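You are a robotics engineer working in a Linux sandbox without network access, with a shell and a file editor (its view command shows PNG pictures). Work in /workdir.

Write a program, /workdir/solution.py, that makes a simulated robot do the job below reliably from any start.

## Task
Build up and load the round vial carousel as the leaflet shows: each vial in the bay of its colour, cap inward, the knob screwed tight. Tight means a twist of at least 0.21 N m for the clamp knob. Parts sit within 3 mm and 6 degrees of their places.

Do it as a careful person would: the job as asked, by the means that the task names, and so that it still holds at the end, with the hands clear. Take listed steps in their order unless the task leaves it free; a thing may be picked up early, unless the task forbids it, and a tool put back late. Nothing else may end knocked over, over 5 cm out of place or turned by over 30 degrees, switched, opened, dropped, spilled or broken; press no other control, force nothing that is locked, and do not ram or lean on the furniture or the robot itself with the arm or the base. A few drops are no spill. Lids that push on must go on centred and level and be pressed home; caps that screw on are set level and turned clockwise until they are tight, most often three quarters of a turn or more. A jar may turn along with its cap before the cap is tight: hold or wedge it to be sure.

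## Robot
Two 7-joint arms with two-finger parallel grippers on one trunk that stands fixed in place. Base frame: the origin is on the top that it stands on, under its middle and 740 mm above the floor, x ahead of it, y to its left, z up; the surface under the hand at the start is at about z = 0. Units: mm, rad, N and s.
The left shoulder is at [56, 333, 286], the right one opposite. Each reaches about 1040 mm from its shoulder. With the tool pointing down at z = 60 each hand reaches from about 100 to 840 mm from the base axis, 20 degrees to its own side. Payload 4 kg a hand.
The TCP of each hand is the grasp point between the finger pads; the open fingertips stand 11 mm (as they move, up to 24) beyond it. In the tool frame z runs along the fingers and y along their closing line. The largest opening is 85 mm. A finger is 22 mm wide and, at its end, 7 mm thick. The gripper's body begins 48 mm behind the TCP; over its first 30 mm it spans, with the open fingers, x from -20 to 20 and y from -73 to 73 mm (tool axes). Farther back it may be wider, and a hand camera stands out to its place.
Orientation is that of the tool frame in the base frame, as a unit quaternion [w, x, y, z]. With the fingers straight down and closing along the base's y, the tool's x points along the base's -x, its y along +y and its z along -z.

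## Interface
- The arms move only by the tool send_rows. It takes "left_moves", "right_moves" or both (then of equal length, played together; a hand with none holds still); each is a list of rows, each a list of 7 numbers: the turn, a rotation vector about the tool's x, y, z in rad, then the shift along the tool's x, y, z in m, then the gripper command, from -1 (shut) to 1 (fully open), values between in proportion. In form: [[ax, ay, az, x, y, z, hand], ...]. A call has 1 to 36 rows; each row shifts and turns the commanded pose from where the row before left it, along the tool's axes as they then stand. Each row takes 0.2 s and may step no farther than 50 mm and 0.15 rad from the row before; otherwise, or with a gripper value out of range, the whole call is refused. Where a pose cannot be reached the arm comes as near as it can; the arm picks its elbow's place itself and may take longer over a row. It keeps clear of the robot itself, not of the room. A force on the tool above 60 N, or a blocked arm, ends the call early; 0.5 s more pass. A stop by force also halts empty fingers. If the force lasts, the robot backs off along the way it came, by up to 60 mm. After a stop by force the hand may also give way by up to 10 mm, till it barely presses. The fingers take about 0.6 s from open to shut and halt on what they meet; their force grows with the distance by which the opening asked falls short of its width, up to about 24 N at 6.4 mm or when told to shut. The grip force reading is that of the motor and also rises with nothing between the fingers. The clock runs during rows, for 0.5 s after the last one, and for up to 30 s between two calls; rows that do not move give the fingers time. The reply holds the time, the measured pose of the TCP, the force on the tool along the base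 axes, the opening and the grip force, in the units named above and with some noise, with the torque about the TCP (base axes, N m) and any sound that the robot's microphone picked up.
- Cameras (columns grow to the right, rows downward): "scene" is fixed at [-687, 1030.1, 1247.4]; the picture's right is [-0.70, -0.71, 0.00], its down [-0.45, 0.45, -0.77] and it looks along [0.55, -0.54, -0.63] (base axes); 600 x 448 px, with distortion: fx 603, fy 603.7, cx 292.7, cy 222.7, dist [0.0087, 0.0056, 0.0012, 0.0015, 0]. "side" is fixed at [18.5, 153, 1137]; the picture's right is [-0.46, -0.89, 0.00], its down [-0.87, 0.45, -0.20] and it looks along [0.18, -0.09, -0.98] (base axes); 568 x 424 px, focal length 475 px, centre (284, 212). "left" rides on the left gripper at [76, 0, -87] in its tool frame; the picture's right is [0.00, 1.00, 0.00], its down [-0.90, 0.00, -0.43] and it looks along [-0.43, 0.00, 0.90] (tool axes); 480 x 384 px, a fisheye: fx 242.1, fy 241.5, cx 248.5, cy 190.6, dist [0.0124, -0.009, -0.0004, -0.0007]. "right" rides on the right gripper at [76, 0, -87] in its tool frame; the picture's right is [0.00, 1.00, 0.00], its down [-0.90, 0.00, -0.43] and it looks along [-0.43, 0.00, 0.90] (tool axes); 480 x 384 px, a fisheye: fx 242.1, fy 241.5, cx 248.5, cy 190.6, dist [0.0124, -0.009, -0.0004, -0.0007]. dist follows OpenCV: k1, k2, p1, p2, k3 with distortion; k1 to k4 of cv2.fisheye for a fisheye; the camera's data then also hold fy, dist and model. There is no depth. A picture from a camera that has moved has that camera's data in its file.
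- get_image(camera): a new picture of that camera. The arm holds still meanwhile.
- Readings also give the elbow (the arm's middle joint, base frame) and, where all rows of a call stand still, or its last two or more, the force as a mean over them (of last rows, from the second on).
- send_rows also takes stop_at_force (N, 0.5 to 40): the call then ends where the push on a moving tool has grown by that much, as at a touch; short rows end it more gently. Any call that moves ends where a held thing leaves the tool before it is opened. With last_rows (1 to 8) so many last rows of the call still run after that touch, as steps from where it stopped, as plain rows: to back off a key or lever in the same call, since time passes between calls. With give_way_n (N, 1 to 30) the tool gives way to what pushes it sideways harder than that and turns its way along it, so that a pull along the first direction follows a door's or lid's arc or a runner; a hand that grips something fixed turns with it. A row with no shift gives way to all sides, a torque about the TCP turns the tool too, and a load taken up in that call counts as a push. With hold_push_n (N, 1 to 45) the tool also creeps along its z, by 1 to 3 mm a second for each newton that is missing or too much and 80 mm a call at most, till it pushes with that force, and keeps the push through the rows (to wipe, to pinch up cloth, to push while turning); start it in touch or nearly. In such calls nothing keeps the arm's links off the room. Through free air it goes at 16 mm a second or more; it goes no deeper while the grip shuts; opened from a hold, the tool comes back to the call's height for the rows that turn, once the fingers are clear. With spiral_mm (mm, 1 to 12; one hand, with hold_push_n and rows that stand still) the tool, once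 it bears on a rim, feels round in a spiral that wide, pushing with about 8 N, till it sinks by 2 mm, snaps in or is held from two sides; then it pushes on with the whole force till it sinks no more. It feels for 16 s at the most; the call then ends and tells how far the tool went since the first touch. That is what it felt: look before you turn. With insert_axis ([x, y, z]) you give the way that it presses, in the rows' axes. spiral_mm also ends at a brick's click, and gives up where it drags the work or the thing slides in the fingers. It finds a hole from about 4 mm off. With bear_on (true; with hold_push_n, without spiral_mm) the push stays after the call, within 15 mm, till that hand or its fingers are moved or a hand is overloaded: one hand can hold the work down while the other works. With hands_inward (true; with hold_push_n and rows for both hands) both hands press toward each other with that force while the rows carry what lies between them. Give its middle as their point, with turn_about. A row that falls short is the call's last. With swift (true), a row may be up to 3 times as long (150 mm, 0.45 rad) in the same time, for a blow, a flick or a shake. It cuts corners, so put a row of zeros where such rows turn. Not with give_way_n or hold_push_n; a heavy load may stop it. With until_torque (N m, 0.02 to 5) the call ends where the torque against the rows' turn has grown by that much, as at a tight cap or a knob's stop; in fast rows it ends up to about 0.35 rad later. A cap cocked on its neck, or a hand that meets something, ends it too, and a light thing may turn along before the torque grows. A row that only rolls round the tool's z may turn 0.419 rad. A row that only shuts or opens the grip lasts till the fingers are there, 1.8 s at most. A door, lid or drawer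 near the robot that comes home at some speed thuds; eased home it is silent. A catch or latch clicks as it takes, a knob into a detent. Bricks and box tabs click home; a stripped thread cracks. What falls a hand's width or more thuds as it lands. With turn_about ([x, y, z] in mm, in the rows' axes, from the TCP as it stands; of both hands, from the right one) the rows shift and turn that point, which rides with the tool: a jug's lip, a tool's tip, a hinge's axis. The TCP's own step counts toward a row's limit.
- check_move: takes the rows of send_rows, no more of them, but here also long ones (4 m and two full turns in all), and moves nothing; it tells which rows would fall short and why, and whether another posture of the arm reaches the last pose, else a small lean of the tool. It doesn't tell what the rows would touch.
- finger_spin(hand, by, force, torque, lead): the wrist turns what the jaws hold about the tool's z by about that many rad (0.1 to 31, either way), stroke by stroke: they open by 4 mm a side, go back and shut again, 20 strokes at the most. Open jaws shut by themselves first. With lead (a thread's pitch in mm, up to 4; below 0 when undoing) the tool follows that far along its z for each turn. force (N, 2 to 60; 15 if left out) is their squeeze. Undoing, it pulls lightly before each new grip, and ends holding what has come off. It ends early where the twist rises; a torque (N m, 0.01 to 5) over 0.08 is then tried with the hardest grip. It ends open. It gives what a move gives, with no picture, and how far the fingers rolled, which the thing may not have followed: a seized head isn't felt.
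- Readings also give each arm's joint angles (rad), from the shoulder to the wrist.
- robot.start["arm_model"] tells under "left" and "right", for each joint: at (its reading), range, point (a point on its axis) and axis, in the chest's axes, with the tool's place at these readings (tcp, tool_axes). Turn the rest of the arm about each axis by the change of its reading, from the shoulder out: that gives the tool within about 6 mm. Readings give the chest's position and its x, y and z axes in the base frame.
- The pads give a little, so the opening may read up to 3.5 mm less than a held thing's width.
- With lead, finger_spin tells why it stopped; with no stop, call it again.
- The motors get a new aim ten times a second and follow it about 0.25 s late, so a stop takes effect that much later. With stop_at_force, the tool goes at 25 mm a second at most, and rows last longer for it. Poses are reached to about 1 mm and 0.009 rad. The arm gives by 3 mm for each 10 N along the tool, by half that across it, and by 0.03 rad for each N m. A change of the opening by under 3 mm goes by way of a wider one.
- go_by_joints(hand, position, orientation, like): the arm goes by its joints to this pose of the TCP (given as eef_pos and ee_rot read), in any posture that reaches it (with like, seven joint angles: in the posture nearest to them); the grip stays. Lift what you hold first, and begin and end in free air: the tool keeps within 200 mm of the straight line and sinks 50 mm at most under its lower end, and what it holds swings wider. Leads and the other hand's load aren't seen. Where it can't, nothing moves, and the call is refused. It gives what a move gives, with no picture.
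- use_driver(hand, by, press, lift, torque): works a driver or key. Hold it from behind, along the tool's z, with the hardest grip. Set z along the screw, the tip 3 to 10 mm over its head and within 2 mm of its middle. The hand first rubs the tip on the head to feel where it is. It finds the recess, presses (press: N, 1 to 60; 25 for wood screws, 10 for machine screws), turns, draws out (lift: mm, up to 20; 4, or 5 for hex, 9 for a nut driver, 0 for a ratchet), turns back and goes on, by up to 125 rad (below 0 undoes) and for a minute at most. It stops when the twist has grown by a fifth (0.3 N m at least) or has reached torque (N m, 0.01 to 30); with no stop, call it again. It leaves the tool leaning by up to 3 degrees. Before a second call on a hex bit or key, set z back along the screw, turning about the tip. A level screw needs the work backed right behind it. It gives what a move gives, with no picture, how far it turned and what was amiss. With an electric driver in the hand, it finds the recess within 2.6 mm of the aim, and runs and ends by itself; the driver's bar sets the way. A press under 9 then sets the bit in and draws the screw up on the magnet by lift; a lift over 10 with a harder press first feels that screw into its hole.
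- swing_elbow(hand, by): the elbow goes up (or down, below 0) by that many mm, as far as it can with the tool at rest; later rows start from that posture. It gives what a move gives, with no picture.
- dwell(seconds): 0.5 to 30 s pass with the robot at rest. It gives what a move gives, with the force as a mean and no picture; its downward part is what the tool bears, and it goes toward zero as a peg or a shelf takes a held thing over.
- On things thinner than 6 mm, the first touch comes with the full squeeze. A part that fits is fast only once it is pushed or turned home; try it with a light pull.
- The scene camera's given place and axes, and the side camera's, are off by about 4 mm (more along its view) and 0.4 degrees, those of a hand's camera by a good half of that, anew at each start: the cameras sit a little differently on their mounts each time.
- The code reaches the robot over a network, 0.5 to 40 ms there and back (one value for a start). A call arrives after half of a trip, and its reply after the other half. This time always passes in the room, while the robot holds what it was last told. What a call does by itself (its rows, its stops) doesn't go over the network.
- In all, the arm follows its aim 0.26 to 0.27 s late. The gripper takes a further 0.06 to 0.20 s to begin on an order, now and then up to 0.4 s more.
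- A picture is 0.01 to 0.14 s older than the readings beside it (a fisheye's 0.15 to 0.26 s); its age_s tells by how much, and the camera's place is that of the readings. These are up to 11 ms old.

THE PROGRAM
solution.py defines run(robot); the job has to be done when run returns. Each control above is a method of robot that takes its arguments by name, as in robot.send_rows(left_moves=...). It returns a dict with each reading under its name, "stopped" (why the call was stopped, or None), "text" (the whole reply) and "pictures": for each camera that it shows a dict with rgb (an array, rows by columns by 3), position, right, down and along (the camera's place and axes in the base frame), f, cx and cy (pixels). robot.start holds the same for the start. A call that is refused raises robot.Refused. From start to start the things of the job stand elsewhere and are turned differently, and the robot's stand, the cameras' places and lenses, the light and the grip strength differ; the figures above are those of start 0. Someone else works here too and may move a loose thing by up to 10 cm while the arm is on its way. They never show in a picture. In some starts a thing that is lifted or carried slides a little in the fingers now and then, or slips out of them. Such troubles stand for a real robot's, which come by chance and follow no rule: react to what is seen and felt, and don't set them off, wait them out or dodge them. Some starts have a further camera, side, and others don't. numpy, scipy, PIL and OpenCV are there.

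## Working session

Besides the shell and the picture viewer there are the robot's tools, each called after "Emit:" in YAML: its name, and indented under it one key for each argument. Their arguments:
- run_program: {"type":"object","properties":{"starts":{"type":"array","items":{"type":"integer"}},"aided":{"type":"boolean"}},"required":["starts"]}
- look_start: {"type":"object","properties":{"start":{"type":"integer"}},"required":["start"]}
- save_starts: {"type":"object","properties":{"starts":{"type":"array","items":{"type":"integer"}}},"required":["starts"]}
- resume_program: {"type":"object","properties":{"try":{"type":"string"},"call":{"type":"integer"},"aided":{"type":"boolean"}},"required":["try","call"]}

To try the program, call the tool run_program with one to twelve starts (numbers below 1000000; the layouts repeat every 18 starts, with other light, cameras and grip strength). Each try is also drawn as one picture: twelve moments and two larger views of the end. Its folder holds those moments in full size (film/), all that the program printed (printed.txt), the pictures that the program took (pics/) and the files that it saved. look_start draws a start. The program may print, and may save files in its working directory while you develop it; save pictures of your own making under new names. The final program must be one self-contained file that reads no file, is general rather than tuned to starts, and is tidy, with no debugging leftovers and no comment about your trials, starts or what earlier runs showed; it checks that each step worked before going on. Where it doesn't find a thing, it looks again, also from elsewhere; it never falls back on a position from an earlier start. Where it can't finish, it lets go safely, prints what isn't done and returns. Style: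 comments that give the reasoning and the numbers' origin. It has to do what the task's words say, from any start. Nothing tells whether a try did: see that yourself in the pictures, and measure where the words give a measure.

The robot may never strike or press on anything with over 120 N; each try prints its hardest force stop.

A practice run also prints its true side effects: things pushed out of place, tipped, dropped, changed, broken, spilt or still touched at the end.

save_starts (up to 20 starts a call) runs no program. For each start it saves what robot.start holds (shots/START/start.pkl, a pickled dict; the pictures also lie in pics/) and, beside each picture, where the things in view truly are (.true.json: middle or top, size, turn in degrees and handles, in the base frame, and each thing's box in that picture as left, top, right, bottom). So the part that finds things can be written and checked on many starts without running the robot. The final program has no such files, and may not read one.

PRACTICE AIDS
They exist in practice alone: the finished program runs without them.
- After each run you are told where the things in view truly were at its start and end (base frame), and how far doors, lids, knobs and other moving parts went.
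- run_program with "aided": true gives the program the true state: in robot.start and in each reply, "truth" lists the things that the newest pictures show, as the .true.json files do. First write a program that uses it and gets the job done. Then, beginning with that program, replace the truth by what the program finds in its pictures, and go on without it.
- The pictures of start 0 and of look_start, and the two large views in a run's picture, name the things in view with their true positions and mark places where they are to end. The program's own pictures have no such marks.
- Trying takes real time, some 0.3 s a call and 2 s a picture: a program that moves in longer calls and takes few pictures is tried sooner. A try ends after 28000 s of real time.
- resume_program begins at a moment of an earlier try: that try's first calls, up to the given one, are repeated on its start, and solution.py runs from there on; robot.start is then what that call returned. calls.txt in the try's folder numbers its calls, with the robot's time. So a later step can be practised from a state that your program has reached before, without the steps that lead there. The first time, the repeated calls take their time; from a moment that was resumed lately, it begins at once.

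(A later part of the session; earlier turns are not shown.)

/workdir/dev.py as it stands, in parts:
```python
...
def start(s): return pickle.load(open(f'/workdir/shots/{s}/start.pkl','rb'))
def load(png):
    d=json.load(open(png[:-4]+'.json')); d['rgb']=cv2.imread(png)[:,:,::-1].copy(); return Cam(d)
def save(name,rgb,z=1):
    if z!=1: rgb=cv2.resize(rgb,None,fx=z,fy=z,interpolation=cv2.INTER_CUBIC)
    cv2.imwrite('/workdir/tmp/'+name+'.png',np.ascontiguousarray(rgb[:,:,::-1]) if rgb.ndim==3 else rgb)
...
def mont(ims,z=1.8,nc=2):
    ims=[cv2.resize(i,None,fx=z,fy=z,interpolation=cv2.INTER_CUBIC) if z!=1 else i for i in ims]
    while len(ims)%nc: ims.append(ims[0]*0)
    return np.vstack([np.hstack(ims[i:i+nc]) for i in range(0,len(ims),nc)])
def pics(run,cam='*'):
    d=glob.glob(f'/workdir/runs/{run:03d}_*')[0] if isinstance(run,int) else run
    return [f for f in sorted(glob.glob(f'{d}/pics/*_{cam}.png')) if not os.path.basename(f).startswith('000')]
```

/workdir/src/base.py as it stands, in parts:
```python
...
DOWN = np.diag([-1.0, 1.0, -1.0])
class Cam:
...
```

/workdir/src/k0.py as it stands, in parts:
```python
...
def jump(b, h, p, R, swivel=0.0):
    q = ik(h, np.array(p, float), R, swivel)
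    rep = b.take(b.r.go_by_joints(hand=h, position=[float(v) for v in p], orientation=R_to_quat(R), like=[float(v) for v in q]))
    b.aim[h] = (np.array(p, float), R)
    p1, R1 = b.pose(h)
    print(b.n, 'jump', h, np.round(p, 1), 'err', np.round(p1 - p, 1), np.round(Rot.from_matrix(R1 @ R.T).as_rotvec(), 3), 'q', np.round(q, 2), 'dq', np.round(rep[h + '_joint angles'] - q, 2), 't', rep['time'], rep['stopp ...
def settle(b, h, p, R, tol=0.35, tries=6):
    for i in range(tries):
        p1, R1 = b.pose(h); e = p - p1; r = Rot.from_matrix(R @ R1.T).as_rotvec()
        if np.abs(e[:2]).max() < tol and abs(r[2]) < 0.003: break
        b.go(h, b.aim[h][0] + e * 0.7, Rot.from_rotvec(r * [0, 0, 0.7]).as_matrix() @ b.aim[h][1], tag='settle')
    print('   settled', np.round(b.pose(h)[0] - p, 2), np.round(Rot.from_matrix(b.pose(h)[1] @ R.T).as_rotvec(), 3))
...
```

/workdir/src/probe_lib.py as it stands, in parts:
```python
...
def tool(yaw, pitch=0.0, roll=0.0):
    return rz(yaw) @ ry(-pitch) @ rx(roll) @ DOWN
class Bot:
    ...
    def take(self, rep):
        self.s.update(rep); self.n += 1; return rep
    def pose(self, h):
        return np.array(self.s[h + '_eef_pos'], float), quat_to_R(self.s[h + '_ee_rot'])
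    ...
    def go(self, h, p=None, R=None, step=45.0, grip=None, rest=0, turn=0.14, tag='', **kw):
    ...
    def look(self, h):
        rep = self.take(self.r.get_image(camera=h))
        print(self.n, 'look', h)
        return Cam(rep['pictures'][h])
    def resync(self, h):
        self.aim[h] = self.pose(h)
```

View /workdir/tmp/m.png

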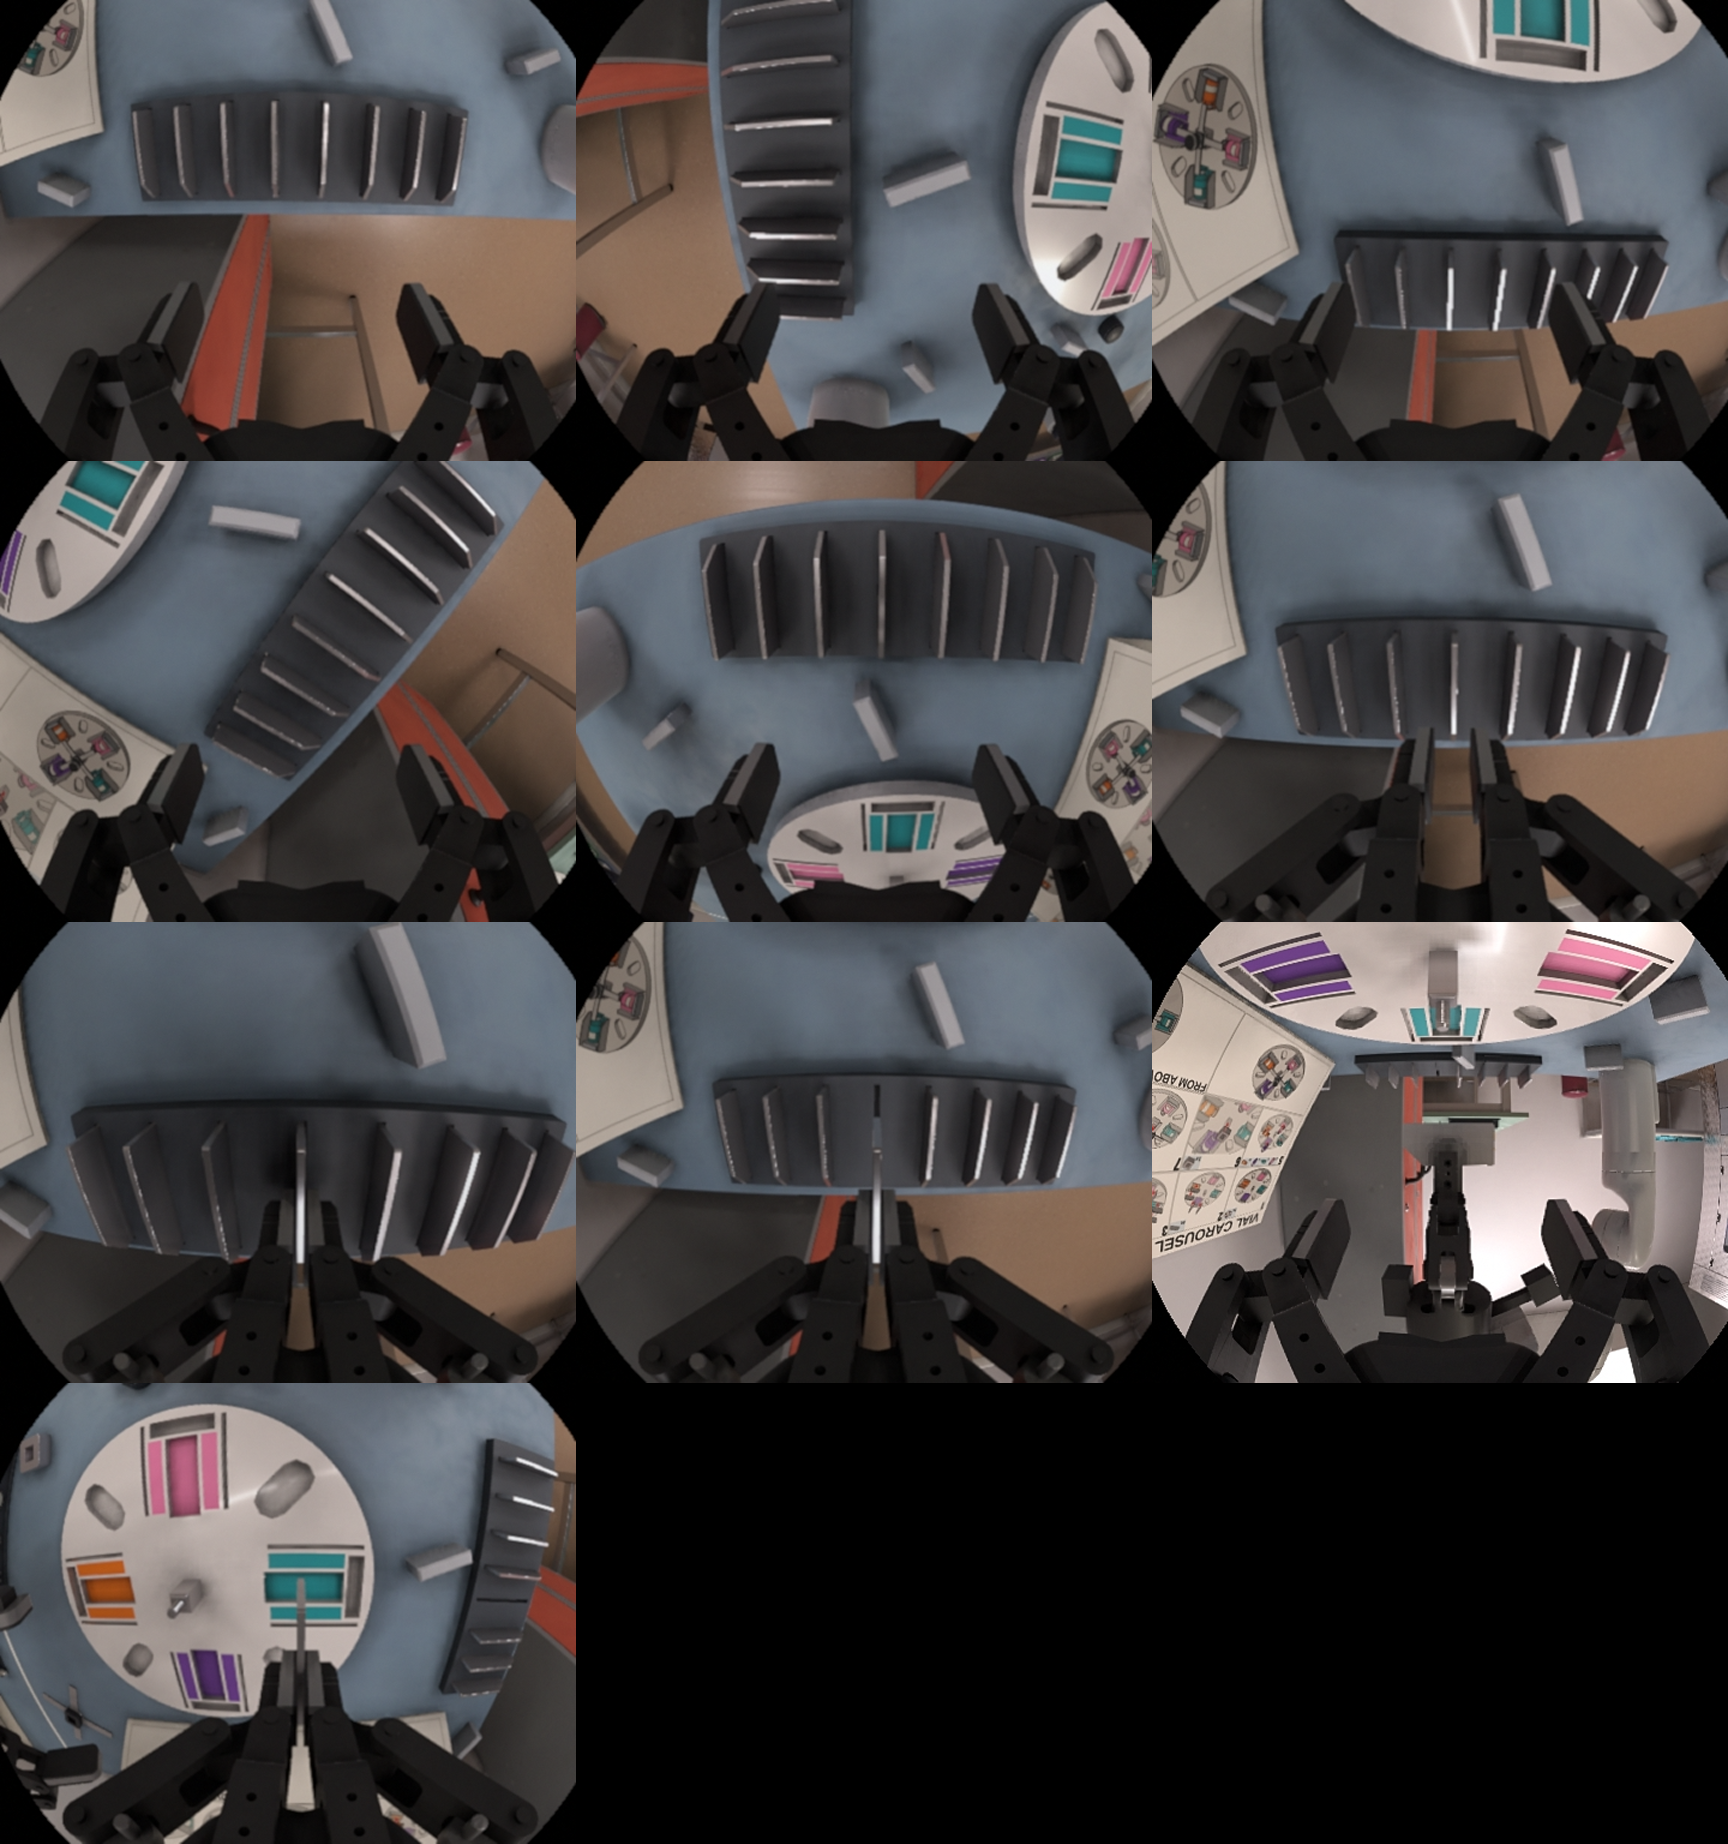

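View /workdir/start0/pics/000_scene.png

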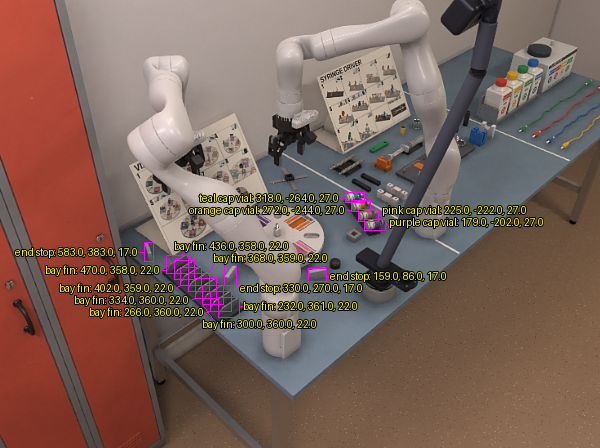

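```bash
cd /workdir && cat > src/p6.py <<'EOF'
def run(robot):
    b = Bot(robot); b.grip['left'] = -1
    D = np.array([352.0, 62.4, 0])
    p = D + [-99, 33, 80]
    jump(b, 'left', p + [0, 0, 30], tool(0))
    b.go('left', p, rest=2); b.look('left')
    settle(b, 'left', p, tool(0)); b.go('left', rest=1); b.look('left')
    a = b.aim['left'][0]
    rep = b.go('left', a - [0, 0, 22], step=1, stop_at_force=4)
    print(rep['text'])
    b.go('left', rest=3); b.look('left')
EOF
cat src/base.py src/probe_lib.py src/k0.py src/p6.py > solution.py
```

```text
(no output)
```

Emit:
resume_program:
  try: "006_start0"
  call: 38
  aided: true

```text
start 0: the program ran to its end; ended at 101 s after 14 calls; force stops 0; side effects: vt fin4 is still touched; picture: runs/007_start0/film.png
truly, at the start (base frame, mm): bay fin middle [232.0, 361.0, 22.0], turned -91.0 degrees; bay fin middle [266.0, 360.0, 22.0], turned -91.0 degrees; bay fin middle [300.0, 360.0, 22.0], turned -91.0 degrees; bay fin middle [334.0, 360.0, 22.0], turned -91.0 degrees; bay fin middle [368.0, 359.0, 22.0], turned -91.0 degrees; bay fin middle [402.0, 359.0, 22.0], turned -91.0 degrees; bay fin middle [436.0, 358.0, 22.0], turned -91.0 degrees; bay fin middle [470.0, 358.0, 22.0], turned -91.0 degrees; end stop middle [159.0, 86.0, 17.0], turned 151.0 degrees; end stop middle [330.0, 270.0, 17.0], turned 22.0 degrees; end stop middle [583.0, 383.0, 17.0], turned 68.0 degrees; end stop middle [144.0, 258.0, 17.0], turned 120.0 degrees; orange cap vial middle [272.0, -244.0, 27.0], turned 156.0 degrees; purple cap vial middle [179.0, -202.0, 27.0], turned -24.0 degrees; teal cap vial middle [318.0, -264.0, 27.0], turned 156.0 degrees; pink cap vial middle [225.0, -222.0, 27.0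], turned -24.0 degrees
truly, at the end (base frame, mm): bay fin middle [232.0, 361.0, 22.0], turned -91.0 degrees; bay fin middle [266.0, 360.0, 22.0], turned -91.0 degrees; bay fin middle [300.0, 360.0, 22.0], turned -91.0 degrees; bay fin middle [334.0, 360.0, 22.0], turned -91.0 degrees; bay fin middle [253.0, 96.0, 38.0], turned 180.0 degrees; bay fin middle [402.0, 359.0, 22.0], turned -91.0 degrees; bay fin middle [436.0, 358.0, 22.0], turned -91.0 degrees; bay fin middle [470.0, 358.0, 22.0], turned -91.0 degrees; end stop middle [159.0, 86.0, 17.0], turned 151.0 degrees; end stop middle [330.0, 270.0, 17.0], turned 22.0 degrees; end stop middle [583.0, 383.0, 17.0], turned 68.0 degrees; end stop middle [144.0, 258.0, 17.0], turned 120.0 degrees; orange cap vial middle [272.0, -244.0, 27.0], turned 156.0 degrees; purple cap vial middle [179.0, -202.0, 27.0], turned -24.0 degrees; teal cap vial middle [318.0, -264.0, 27.0], turned 156.0 degrees; pink cap vial middle [225.0, -222.0, 27.0], turned -24.0 degrees
1, 0.4] T [0.0, -0.02, 0.0] w 3.0 t 92.2 [0.862, 0.407, -0.023, 2.279, 0.023, 0.457, 2.241]
7 settle l [254.   95.8  80.6] err [-1.3 -0.7 -0.4] [0.002 0.    0.002] F [0.0, -0.5, -0.2] T [-0.02, -0.01, 0.03] w 3.0 t 92.9 [0.864, 0.407, -0.019, 2.279, 0.021, 0.456, 2.234]
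8 settle l [254.2  96.   80.4] err [-1.5 -0.8 -0.2] [0.002 0.    0.006] F [0.0, 0.1, -0.4] T [-0.02, 0.01, 0.02] w 3.0 t 93.7 [0.864, 0.407, -0.019, 2.279, 0.021, 0.456, 2.234]
9 settle l [254.4  96.1  80.3] err [-1.1 -0.  -0.7] [ 0.004 -0.     0.   ] F [-0.2, 0.1, -1.1] T [-0.02, 0.0, -0.01] w 3.0 t 94.4 [0.859, 0.41, -0.023, 2.281, 0.024, 0.456, 2.244]
   settled [ 0.3  0.7 -0.4] [ 0.004  0.    -0.004]
10  l [254.4  96.1  80.3] err [-0.9 -0.2 -0.3] [ 0.002 -0.     0.   ] F [0.04, 0.05, -0.6] T [0.02, 0.02, 0.01] w 3.0 t 95.3 [0.859, 0.408, -0.023, 2.279, 0.024, 0.456, 2.244]
11 look left
STOPPED stopped in row 21 (left hand): the force on the tool changed by as much as was asked; the commanded pose now lies on the row's line, as far along as the tool got
resync
12  l [254.4  96.1  58.3] err [-0.2  0.1  3.1] [ 0.002 -0.     0.   ] F [-0.1, -0.4, 0.1] T [0.01, -0.01, -0.03] w 3.0 t 100.1 [0.855, 0.463, -0.024, 2.297, 0.033, 0.384, 2.236]
     ["stopped in row 21 (left hand): the force on the tool changed by as much as was asked; the commanded pose now lies on the row's line, as far along as the tool got"]
time: 100.1
left_eef_pos: [254.2, 96.2, 61.4]
left_ee_rot: [0.0, 0.002, 1.0, 0.001]
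left_ft_force: [-0.1, -0.4, 0.1]
left_wrist_torque: [0.01, -0.01, -0.03]
left_width: 3.0
left_grip_force: 19.3
left_joint angles: [0.855, 0.463, -0.024, 2.297, 0.033, 0.384, 2.236]
left_elbow: [188.0, 193.6, 661.0]
right_eef_pos: [349.9, -249.8, 249.9]
right_ee_rot: [-0.003, 0.0, 1.0, 0.0]
right_ft_force: [0.0, 0.4, 0.3]
right_wrist_torque: [-0.01, 0.0, 0.02]
right_width: 85.2
right_grip_force: 0.1
right_joint angles: [0.126, 0.063, -0.147, 1.995, 0.009, 1.091, 2.866]
right_elbow: [88.0, -329.0, 705.9]
left joints allow a turn about the tool's z of: [2.094, -6.283]
chest position: [0.1, 0.0, 285.8]
chest axes: [[1.0, 0.0, 0.0], [0.0, 1.0, 0.0], [0.0, 0.0, 1.0]]
stopped in row 21 (left hand): the force on the tool changed by as much as was asked; the commanded pose now lies on the row's line, as far along as the tool got
13  l [254.2  96.2  61.4] err [0.1 0.3 0.1] [-0.002  0.002 -0.002] F [-2.02, -1.37, 0.33] T [-0.09, 0.06, -0.01] w 3.0 t 101.5 [0.85, 0.461, -0.028, 2.299, 0.031, 0.384, 2.241]
14 look left
```

```bash
cd /workdir && head -12 runs/007*/printed.txt; python3 -c "
from dev import *
ims=[load(f).rgb[20:260,130:370] for f in pics(7)[-3:]]
print(pics(7))
save('m',mont(ims,2.6,3))
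"
```

```text
1 jump left [253.   95.4 110. ] err [-0.5 -0.4  0.2] [ 0.002  0.    -0.004] q [ 0.88  0.33 -0.    2.25  0.    0.57  2.26] dq [-0.01  0.   -0.02 -0.    0.01  0.   -0.01] t 88.9 None []
2  l [253.   95.4  80. ] err [-0.8  0.5 -1.3] [ 0.002  0.    -0.004] F [0.02, -0.37, -1.04] T [-0.01, -0.01, 0.0] w 3.0 t 90.0 [0.864, 0.41, -0.021, 2.285, 0.023, 0.449, 2.243]
3 look left
4 settle l [253.6  95.1  80.9] err [-0.8  0.  -1.4] [0.002 0.    0.003] F [0.0, 0.7, -0.7] T [0.0, 0.02, -0.02] w 3.0 t 90.8 [0.866, 0.408, -0.019, 2.281, 0.021, 0.454, 2.236]
5 settle l [253.7  95.3  81.3] err [-0.9 -0.3 -0.7] [ 0.002 -0.    -0.003] F [0.5, 0.3, -0.9] T [0.0, 0.02, 0.01] w 3.0 t 91.5 [0.862, 0.407, -0.023, 2.279, 0.023, 0.457, 2.241]
6 settle l [253.8  95.5  80.8] err [-1.  -0.4 -0.4] [ 0.002  0.    -0.005] F [-0.8, -0.1, 0.4] T [0.0, -0.02, 0.0] w 3.0 t 92.2 [0.862, 0.407, -0.023, 2.279, 0.023, 0.457, 2.241]
7 settle l [254.   95.8  80.6] err [-1.3 -0.7 -0.4] [0.002 0.    0.002] F [0.0, -0.5, -0.2] T [-0.02, -0.01, 0.03] w 3.0 t 92.9 [0.864, 0.407, -0.019, 2.279, 0.021, 0.456, 2.234]
8 settle l [254.2  96.   80.4] err [-1.5 -0.8 -0.2] [0.002 0.    0.006] F [0.0, 0.1, -0.4] T [-0.02, 0.01, 0.02] w 3.0 t 93.7 [0.864, 0.407, -0.019, 2.279, 0.021, 0.456, 2.234]
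9 settle l [254.4  96.1  80.3] err [-1.1 -0.  -0.7] [ 0.004 -0.     0.   ] F [-0.2, 0.1, -1.1] T [-0.02, 0.0, -0.01] w 3.0 t 94.4 [0.859, 0.41, -0.023, 2.281, 0.024, 0.456, 2.244]
   settled [ 0.3  0.7 -0.4] [ 0.004  0.    -0.004]
10  l [254.4  96.1  80.3] err [-0.9 -0.2 -0.3] [ 0.002 -0.     0.   ] F [0.04, 0.05, -0.6] T [0.02, 0.02, 0.01] w 3.0 t 95.3 [0.859, 0.408, -0.023, 2.279, 0.024, 0.456, 2.244]
11 look left
['/workdir/runs/007_start0/pics/052_left.png', '/workdir/runs/007_start0/pics/061_left.png', '/workdir/runs/007_start0/pics/065_left.png']
```

View /workdir/tmp/m.png

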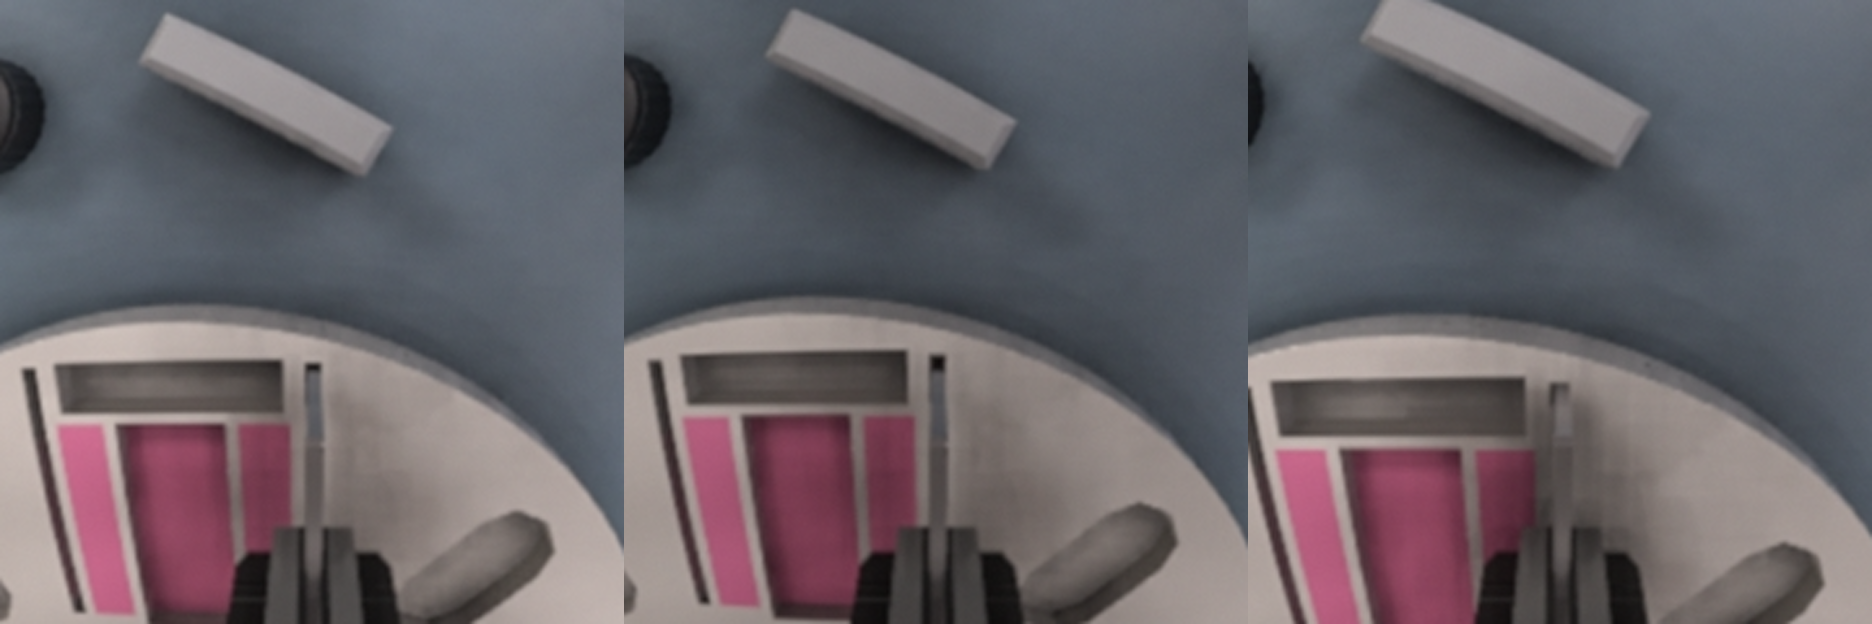

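```bash
cd /workdir && cat > src/p7.py <<'EOF'
def run(robot):
    b = Bot(robot); b.grip['left'] = -1
    h = 'left'
    D = np.array([352.0, 62.4, 0])
    p = D + [-99, 33, 76]
    out = []
    for dx, dy in ((0, 0), (0, -1), (0, 1), (0, -1.5), (0, 1.5), (0, -2), (0, 2), (0, 3), (0, -3), (1, 0), (-1, 0), (2, 0), (-2, 0), (3, 0), (-3, 0)):
        b.go(h, np.r_[b.aim[h][0][:2], 78], step=5)
        t = p + [dx, dy, 0]
        b.go(h, t, tool(0), rest=1)
        settle(b, h, t, tool(0), tries=3)
        p0 = b.pose(h)[0]
        rep = b.go(h, b.aim[h][0] - [0, 0, 18], step=1, stop_at_force=4)
        p1, R1 = b.pose(h)
        rep = b.go(h, rest=3)
        out.append((dx, dy, np.round(p0 - p, 1).tolist(), np.round(p1 - p, 1).tolist(), rep['left_mean force'], rep['left_wrist_torque']))
        b.look(h)
    for o in out: print(o)
EOF
cat src/base.py src/probe_lib.py src/k0.py src/p7.py > solution.py; tail -3 runs/007*/calls.txt
```

```text
50 100.1 s send_rows
51 101.5 s send_rows
52 101.5 s get_image
```

Emit:
resume_program:
  try: "007_start0"
  call: 49
  aided: true

```text
start 0: the program ran to its end; ended at 201 s after 111 calls; force stops 0; side effects: vt fin4 is still touched; picture: runs/008_start0/film.png
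truly, at the start (base frame, mm): bay fin middle [232.0, 361.0, 22.0], turned -91.0 degrees; bay fin middle [266.0, 360.0, 22.0], turned -91.0 degrees; bay fin middle [300.0, 360.0, 22.0], turned -91.0 degrees; bay fin middle [334.0, 360.0, 22.0], turned -91.0 degrees; bay fin middle [368.0, 359.0, 22.0], turned -91.0 degrees; bay fin middle [402.0, 359.0, 22.0], turned -91.0 degrees; bay fin middle [436.0, 358.0, 22.0], turned -91.0 degrees; bay fin middle [470.0, 358.0, 22.0], turned -91.0 degrees; end stop middle [159.0, 86.0, 17.0], turned 151.0 degrees; end stop middle [330.0, 270.0, 17.0], turned 22.0 degrees; end stop middle [583.0, 383.0, 17.0], turned 68.0 degrees; end stop middle [144.0, 258.0, 17.0], turned 120.0 degrees; orange cap vial middle [272.0, -244.0, 27.0], turned 156.0 degrees; purple cap vial middle [179.0, -202.0, 27.0], turned -24.0 degrees; teal cap vial middle [318.0, -264.0, 27.0], turned 156.0 degrees; pink cap vial middle [225.0, -222.0, 27.0], turned -24.0 degrees
truly, at the end (base frame, mm): bay fin middle [232.0, 361.0, 22.0], turned -91.0 degrees; bay fin middle [266.0, 360.0, 22.0], turned -91.0 degrees; bay fin middle [300.0, 360.0, 22.0], turned -91.0 degrees; bay fin middle [334.0, 360.0, 22.0], turned -91.0 degrees; bay fin middle [250.0, 96.0, 48.0], turned -180.0 degrees; bay fin middle [402.0, 359.0, 22.0], turned -91.0 degrees; bay fin middle [436.0, 358.0, 22.0], turned -91.0 degrees; bay fin middle [470.0, 358.0, 22.0], turned -91.0 degrees; end stop middle [159.0, 86.0, 17.0], turned 151.0 degrees; end stop middle [330.0, 270.0, 17.0], turned 22.0 degrees; end stop middle [583.0, 383.0, 17.0], turned 68.0 degrees; end stop middle [144.0, 258.0, 17.0], turned 120.0 degrees; orange cap vial middle [272.0, -244.0, 27.0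], turned 156.0 degrees; purple cap vial middle [179.0, -202.0, 27.0], turned -24.0 degrees; teal cap vial middle [318.0, -264.0, 27.0], turned 156.0 degrees; pink cap vial middle [225.0, -222.0, 27.0], turned -24.0 degrees
 [-0.02, 0.03, -0.01] w 2.8 t 196.5 [0.801, 0.419, -0.106, 2.285, 0.098, 0.445, 2.155]
107 settle l [249.6  95.6  75. ] err [-0.5 -0.6  1.1] [0.002 0.002 0.   ] F [0.1, 0.2, 0.4] T [-0.01, 0.01, 0.02] w 2.8 t 197.2 [0.806, 0.421, -0.105, 2.288, 0.099, 0.438, 2.15]
108 settle l [250.2  95.9  74.9] err [-0.4 -0.2  0.9] [0.    0.002 0.   ] F [0.1, -0.5, 0.1] T [-0.04, -0.02, 0.01] w 2.8 t 197.9 [0.801, 0.421, -0.105, 2.288, 0.099, 0.438, 2.154]
   settled [-0.2  0.3 -0.2] [0.    0.002 0.   ]
STOPPED stopped in row 7 (left hand): the force on the tool changed by as much as was asked; the commanded pose now lies on the row's line, as far along as the tool got
resync
109  l [250.2  95.9  56.9] err [-0.2  1.2 14.5] [0.002 0.004 0.   ] F [1.0, -0.3, 0.2] T [0.0, -0.02, 0.04] w 2.8 t 199.8 [0.799, 0.433, -0.105, 2.295, 0.103, 0.421, 2.152]
     ["stopped in row 7 (left hand): the force on the tool changed by as much as was asked; the commanded pose now lies on the row's line, as far along as the tool got"]
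110  l [250.   97.1  71.4] err [ 0.6 -0.5  0.1] [0. 0. 0.] F [-0.41, 0.1, 0.24] T [0.01, 0.05, -0.01] w 2.8 t 201.1 [0.799, 0.435, -0.105, 2.293, 0.105, 0.422, 2.152]
111 look left
(0, 0, [-0.1, -0.2, -0.2], [-0.1, 0.1, -5.7], [1.81, 0.47, 0.83], [0.03, -0.06, 0.02])
(0, -1, [0.7, -1.6, 0.3], [-0.4, -1.5, -4.4], [-0.05, -0.17, 0.34], [0.05, 0.02, -0.03])
(0, 1, [0.1, 1.1, -0.6], [0.8, 0.5, -14.4], [-0.16, 0.16, 0.01], [-0.01, 0.01, 0.01])
(0, -1.5, [-0.4, -2.1, -0.4], [-0.1, -2.3, -4.5], [0.12, -0.27, 0.17], [-0.01, -0.03, 0.0])
(0, 1.5, [-0.2, 2.9, 0.5], [-0.8, 2.0, -4.5], [0.36, 0.16, -0.22], [0.04, 0.01, -0.02])
(0, -2, [0.3, -1.5, -0.3], [0.1, -2.2, -4.5], [-0.15, -0.14, 0.47], [-0.01, -0.01, 0.03])
(0, 2, [0.4, 1.7, 0.5], [1.3, 2.3, -4.4], [-0.41, 0.35, 0.2], [-0.01, 0.05, -0.02])
(0, 3, [0.1, 2.9, 0.1], [-0.2, 2.1, -4.4], [0.01, 0.31, 0.1], [0.01, -0.02, 0.0])
(0, -3, [0.2, -2.8, -1.0], [-0.3, -2.4, -4.3], [-0.03, -0.17, 0.64], [0.01, 0.06, 0.02])
(1, 0, [0.2, 0.1, -0.2], [-0.5, -0.9, -4.6], [0.18, -0.09, 0.2], [0.0, 0.04, 0.01])
(-1, 0, [-0.8, 0.0, 0.3], [-0.2, 0.2, -5.5], [1.1, -0.35, 0.69], [0.03, -0.03, -0.02])
(2, 0, [3.2, 0.3, -0.5], [1.2, 0.4, -5.5], [-2.73, -0.12, 0.97], [-0.01, 0.07, -0.01])
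(-2, 0, [-1.8, 0.3, -0.4], [-1.2, -0.3, -4.6], [0.1, 0.14, -0.03], [-0.03, 0.01, 0.01])
(3, 0, [3.3, -0.3, 0.4], [3.7, 0.0, -4.8], [-0.06, 0.34, 0.32], [0.02, -0.04, -0.02])
(-3, 0, [-3.2, 0.3, -0.2], [-3.0, 1.7, -4.6], [-0.41, 0.1, 0.24], [0.01, 0.05, -0.01])
```

```bash
cd /workdir && cat > src/p8.py <<'EOF'
def run(robot):
    b = Bot(robot); b.grip['left'] = -1
    h = 'left'
    D = np.array([352.0, 62.4, 0])
    p = D + [-99, 33, 73]
    out = []
    for dx, dy, w in ((0, 0, 2), (0, 0.3, 2), (0, -1, 2), (0, 1, 2), (1, 0, 2), (-1, 0, 2), (1, 1, 3), (-1, -1, 3), (0, 2, 3), (0, -2, 3), (2, 0, 3), (-2, 0, 3)):
        b.go(h, np.r_[b.aim[h][0][:2], 78], step=5)
        t = p + [dx, dy, 0]
        b.go(h, t, tool(0), rest=1)
        p0 = b.pose(h)[0]; t0 = b.s['time']
        rep = b.take(robot.send_rows(left_moves=[[0] * 6 + [-1]] * 4, hold_push_n=8, spiral_mm=w))
        b.resync(h)
        p1, R1 = b.pose(h)
        extra = [l for l in rep['text'].split('\n') if not l.startswith(('left_', 'right_', 'time', 'chest', 'left joints', 'right joints'))]
        out.append((dx, dy, np.round(p0 - p, 1).tolist(), np.round(p1 - p, 1).tolist(), np.round(Rot.from_matrix(R1 @ DOWN.T).as_rotvec(), 3).tolist(), rep['left_ft_force'], round(rep['time'] - t0, 1), extra))
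        b.look(h)
    for o in out: print(o)
EOF
cat src/base.py src/probe_lib.py src/k0.py src/p8.py > solution.py
```

```text
(no output)
```

Emit:
resume_program:
  try: "007_start0"
  call: 49
  aided: true

```text
start 0: the program ran to its end; ended at 222 s after 48 calls; force stops 0; side effects: vt disc is still touched; vt fin4 is still touched; picture: runs/009_start0/film.png
truly, at the start (base frame, mm): bay fin middle [232.0, 361.0, 22.0], turned -91.0 degrees; bay fin middle [266.0, 360.0, 22.0], turned -91.0 degrees; bay fin middle [300.0, 360.0, 22.0], turned -91.0 degrees; bay fin middle [334.0, 360.0, 22.0], turned -91.0 degrees; bay fin middle [368.0, 359.0, 22.0], turned -91.0 degrees; bay fin middle [402.0, 359.0, 22.0], turned -91.0 degrees; bay fin middle [436.0, 358.0, 22.0], turned -91.0 degrees; bay fin middle [470.0, 358.0, 22.0], turned -91.0 degrees; end stop middle [159.0, 86.0, 17.0], turned 151.0 degrees; end stop middle [330.0, 270.0, 17.0], turned 22.0 degrees; end stop middle [583.0, 383.0, 17.0], turned 68.0 degrees; end stop middle [144.0, 258.0, 17.0], turned 120.0 degrees; orange cap vial middle [272.0, -244.0, 27.0], turned 156.0 degrees; purple cap vial middle [179.0, -202.0, 27.0], turned -24.0 degrees; teal cap vial middle [318.0, -264.0, 27.0], turned 156.0 degrees; pink cap vial middle [225.0, -222.0, 27.0], turned -24.0 degrees
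truly, at the end (base frame, mm): bay fin middle [232.0, 361.0, 22.0], turned -91.0 degrees; bay fin middle [266.0, 360.0, 22.0], turned -91.0 degrees; bay fin middle [300.0, 360.0, 22.0], turned -91.0 degrees; bay fin middle [334.0, 360.0, 22.0], turned -91.0 degrees; bay fin middle [255.0, 96.0, 40.0], turned -180.0 degrees; bay fin middle [402.0, 359.0, 22.0], turned -91.0 degrees; bay fin middle [436.0, 358.0, 22.0], turned -91.0 degrees; bay fin middle [470.0, 358.0, 22.0], turned -91.0 degrees; end stop middle [159.0, 86.0, 17.0], turned 151.0 degrees; end stop middle [330.0, 270.0, 17.0], turned 22.0 degrees; end stop middle [583.0, 383.0, 17.0], turned 68.0 degrees; end stop middle [144.0, 258.0, 17.0], turned 120.0 degrees; orange cap vial middle [272.0, -244.0, 27.0], turned 156.0 degrees; purple cap vial middle [179.0, -202.0, 27.0], turned -24.0 degrees; teal cap vial middle [318.0, -264.0, 27.0], turned 156.0 degrees; pink cap vial middle [225.0, -222.0, 27.0], turned -24.0 degrees
the commanded pose is now the measured one'])
(0, 1, [0.0, 0.2, -0.6], [0.5, -0.9, -13.7], [0.002, 0.0, 0.012], [1.5, 1.4, 6.1], 18.1, ['the left tool went since the first touch: [0.1, -1.1, -0.5]'])
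(1, 0, [0.1, -2.0, -2.2], [-0.5, -1.4, -14.1], [-0.002, 0.008, 0.016], [0.8, -0.8, -0.3], 3.9, ['the left tool went since the first touch: [-0.6, 0.6, -9.9]', 'stopped in row 4 (left hand): it sank and bears again, or is held from two sides; the commanded pose is now the measured one'])
(-1, 0, [-1.0, 0.0, 0.2], [-1.0, -1.4, -14.1], [-0.004, -0.002, 0.024], [0.0, -0.3, 0.2], 4.9, ['the left tool went since the first touch: [-0.6, -1.0, -10.0]', 'stopped in row 4 (left hand): it sank and bears again, or is held from two sides; the commanded pose is now the measured one'])
(1, 1, [0.9, 1.2, 0.5], [-1.0, -1.8, -9.5], [-0.004, -0.056, 0.01], [0.5, -0.1, 1.4], 5.6, ['the left tool went since the first touch: [-2.1, -2.6, -5.5]', 'stopped in row 4 (left hand): it sank and bears again, or is held from two sides; the commanded pose is now the measured one'])
(-1, -1, [-1.4, -0.3, -0.7], [-0.3, -0.7, -15.9], [-0.006, 0.014, 0.014], [0.3, 0.0, 0.8], 7.1, ['the left tool went since the first touch: [0.3, -0.1, -13.0]', 'stopped in row 4 (left hand): it sank and bears again, or is held from two sides; the commanded pose is now the measured one'])
(0, 2, [-1.1, 1.3, -0.2], [-1.1, -0.7, -16.5], [-0.004, -0.002, 0.01], [0.3, -0.9, 1.5], 4.8, ['the left tool went since the first touch: [-0.8, -1.7, -10.0]', 'stopped in row 4 (left hand): it sank and bears again, or is held from two sides; the commanded pose is now the measured one'])
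(0, -2, [0.6, -2.5, -0.5], [-1.2, -0.1, -16.4], [0.004, -0.004, 0.01], [-0.3, -0.6, 1.0], 6.1, ['the left tool went since the first touch: [-2.0, 2.3, -10.0]', 'stopped in row 4 (left hand): it sank and bears again, or is held from two sides; the commanded pose is now the measured one'])
(2, 0, [2.3, 0.0, 1.5], [1.3, -0.5, -17.6], [0.0, 0.018, 0.01], [0.0, -0.5, 0.7], 19.0, ['the left tool went since the first touch: [-1.3, 0.0, -10.6]', 'stopped in row 4 (left hand): it sank and bears again, or is held from two sides; the commanded pose is now the measured one'])
(-2, 0, [-1.6, -0.2, 0.9], [1.9, 1.1, -17.7], [-0.004, -0.004, 0.004], [-0.8, -0.3, 0.7], 6.6, ['the left tool went since the first touch: [3.3, 1.6, -9.8]', 'stopped in row 4 (left hand): it sank and bears again, or is held from two sides; the commanded pose is now the measured one'])
```

```bash
cd /workdir && tail -12 runs/009*/printed.txt
```

```text
(0, 0, [-0.1, -0.3, 0.4], [0.5, -0.1, -12.1], [0.0, -0.004, -0.01], [3.1, 3.9, 8.5], 17.9, ['the left tool went since the first touch: [0.2, -0.4, -0.6]'])
(0, 0.3, [-1.5, -1.4, -2.1], [-0.6, -1.2, -12.3], [0.006, 0.008, 0.016], [0.0, 0.4, 0.7], 2.6, ['the left tool went since the first touch: [0.3, -0.5, -9.0]', 'stopped in row 4 (left hand): it sank and bears again, or is held from two sides; the commanded pose is now the measured one'])
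(0, -1, [-0.2, -0.7, 0.3], [-0.1, -0.8, -12.7], [0.002, 0.01, 0.016], [0.4, -0.6, 1.1], 3.0, ['the left tool went since the first touch: [0.1, -0.1, -8.8]', 'stopped in row 4 (left hand): it sank and bears again, or is held from two sides; the commanded pose is now the measured one'])
(0, 1, [0.0, 0.2, -0.6], [0.5, -0.9, -13.7], [0.002, 0.0, 0.012], [1.5, 1.4, 6.1], 18.1, ['the left tool went since the first touch: [0.1, -1.1, -0.5]'])
(1, 0, [0.1, -2.0, -2.2], [-0.5, -1.4, -14.1], [-0.002, 0.008, 0.016], [0.8, -0.8, -0.3], 3.9, ['the left tool went since the first touch: [-0.6, 0.6, -9.9]', 'stopped in row 4 (left hand): it sank and bears again, or is held from two sides; the commanded pose is now the measured one'])
(-1, 0, [-1.0, 0.0, 0.2], [-1.0, -1.4, -14.1], [-0.004, -0.002, 0.024], [0.0, -0.3, 0.2], 4.9, ['the left tool went since the first touch: [-0.6, -1.0, -10.0]', 'stopped in row 4 (left hand): it sank and bears again, or is held from two sides; the commanded pose is now the measured one'])
(1, 1, [0.9, 1.2, 0.5], [-1.0, -1.8, -9.5], [-0.004, -0.056, 0.01], [0.5, -0.1, 1.4], 5.6, ['the left tool went since the first touch: [-2.1, -2.6, -5.5]', 'stopped in row 4 (left hand): it sank and bears again, or is held from two sides; the commanded pose is now the measured one'])
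(-1, -1, [-1.4, -0.3, -0.7], [-0.3, -0.7, -15.9], [-0.006, 0.014, 0.014], [0.3, 0.0, 0.8], 7.1, ['the left tool went since the first touch: [0.3, -0.1, -13.0]', 'stopped in row 4 (left hand): it sank and bears again, or is held from two sides; the commanded pose is now the measured one'])
(0, 2, [-1.1, 1.3, -0.2], [-1.1, -0.7, -16.5], [-0.004, -0.002, 0.01], [0.3, -0.9, 1.5], 4.8, ['the left tool went since the first touch: [-0.8, -1.7, -10.0]', 'stopped in row 4 (left hand): it sank and bears again, or is held from two sides; the commanded pose is now the measured one'])
(0, -2, [0.6, -2.5, -0.5], [-1.2, -0.1, -16.4], [0.004, -0.004, 0.01], [-0.3, -0.6, 1.0], 6.1, ['the left tool went since the first touch: [-2.0, 2.3, -10.0]', 'stopped in row 4 (left hand): it sank and bears again, or is held from two sides; the commanded pose is now the measured one'])
(2, 0, [2.3, 0.0, 1.5], [1.3, -0.5, -17.6], [0.0, 0.018, 0.01], [0.0, -0.5, 0.7], 19.0, ['the left tool went since the first touch: [-1.3, 0.0, -10.6]', 'stopped in row 4 (left hand): it sank and bears again, or is held from two sides; the commanded pose is now the measured one'])
(-2, 0, [-1.6, -0.2, 0.9], [1.9, 1.1, -17.7], [-0.004, -0.004, 0.004], [-0.8, -0.3, 0.7], 6.6, ['the left tool went since the first touch: [3.3, 1.6, -9.8]', 'stopped in row 4 (left hand): it sank and bears again, or is held from two sides; the commanded pose is now the measured one'])
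```

```bash
cd /workdir && python3 -c "
from dev import *
ims=[]
for s in range(18):
    st=start(s)
    c=Cam(st['pictures']['scene'])
    ims.append(cv2.putText(c.rgb[40:400,0:560].copy(),str(s),(5,25),0,0.9,(255,255,0),2))
save('m',mont(ims[:9],1.15,3)); save('m2',mont(ims[9:],1.15,3))
for s in range(18):
    st=start(s); print(s,st['left_eef_pos'],st['right_eef_pos'],list(st['pictures']), st['left_elbow'], st['right_elbow'])
"
```

```text
0 [434.3, 327.1, 324.8] [375.9, -13.0, 274.5] ['scene', 'right', 'left', 'side'] [180.7, 515.6, 643.7] [169.8, -233.7, 681.1]
1 [416.7, 349.3, 280.2] [452.7, -80.5, 323.6] ['scene', 'right', 'left', 'side'] [203.6, 579.3, 590.6] [214.7, -282.8, 671.9]
2 [473.1, 494.6, 343.4] [374.1, 38.6, 311.0] ['scene', 'right', 'left', 'side'] [214.0, 322.0, 675.2] [177.2, -202.3, 669.8]
3 [471.9, 413.3, 318.9] [376.0, -12.5, 255.6] ['scene', 'right', 'left', 'side'] [206.1, 248.1, 670.3] [176.6, -227.7, 677.0]
4 [425.5, 460.7, 337.3] [375.3, -24.8, 270.7] ['scene', 'right', 'left', 'side'] [147.9, 321.9, 697.2] [172.7, -240.8, 682.5]
5 [373.1, 469.7, 359.6] [374.6, 31.9, 289.6] ['scene', 'right', 'left', 'side'] [91.6, 336.4, 703.7] [176.3, -203.9, 666.8]
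6 [417.6, 348.1, 314.8] [375.5, -24.0, 273.5] ['scene', 'right', 'left', 'side'] [155.7, 521.8, 649.1] [171.8, -239.2, 682.2]
7 [396.4, 485.6, 325.2] [452.4, 82.2, 301.8] ['scene', 'right', 'left', 'side'] [140.6, 314.8, 698.7] [233.0, -144.3, 620.1]
8 [528.2, 402.9, 300.6] [374.5, -34.2, 295.2] ['scene', 'right', 'left', 'side'] [251.4, 263.6, 654.0] [165.7, -255.5, 685.0]
9 [447.4, 390.1, 307.4] [373.9, 41.8, 330.9] ['scene', 'right', 'left', 'side'] [171.3, 258.1, 685.0] [178.6, -203.5, 669.8]
10 [492.2, 515.0, 285.1] [375.0, 29.6, 345.1] ['scene', 'right', 'left', 'side'] [250.9, 321.0, 659.2] [173.4, -210.5, 672.2]
11 [428.2, 618.6, 252.1] [374.5, 35.4, 281.8] ['scene', 'right', 'left', 'side'] [222.1, 403.7, 665.7] [176.7, -191.7, 666.0]
12 [62.0, 676.3, 333.8] [375.3, 27.8, 288.8] ['scene', 'right', 'left', 'side'] [58.2, 365.8, 703.7] [173.8, -200.5, 670.8]
13 [432.0, 454.1, 264.4] [375.2, 27.9, 316.6] ['scene', 'right', 'left', 'side'] [176.2, 310.6, 690.5] [171.3, -206.6, 674.1]
14 [424.0, 461.9, 280.4] [376.0, 15.9, 289.8] ['scene', 'right', 'left', 'side'] [166.3, 316.0, 689.7] [175.4, -214.0, 675.7]
15 [380.3, 482.2, 350.6] [376.2, 10.7, 253.4] ['scene', 'right', 'left', 'side'] [103.5, 341.4, 703.5] [182.1, -211.6, 670.3]
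16 [425.2, 460.9, 293.3] [376.4, 3.7, 256.4] ['scene', 'right', 'left', 'side'] [173.4, 293.2, 690.2] [178.9, -213.1, 670.6]
17 [443.1, 443.8, 277.5] [376.0, 7.9, 255.3] ['scene', 'right', 'left', 'side'] [188.8, 282.7, 681.9] [178.9, -211.0, 671.6]
```

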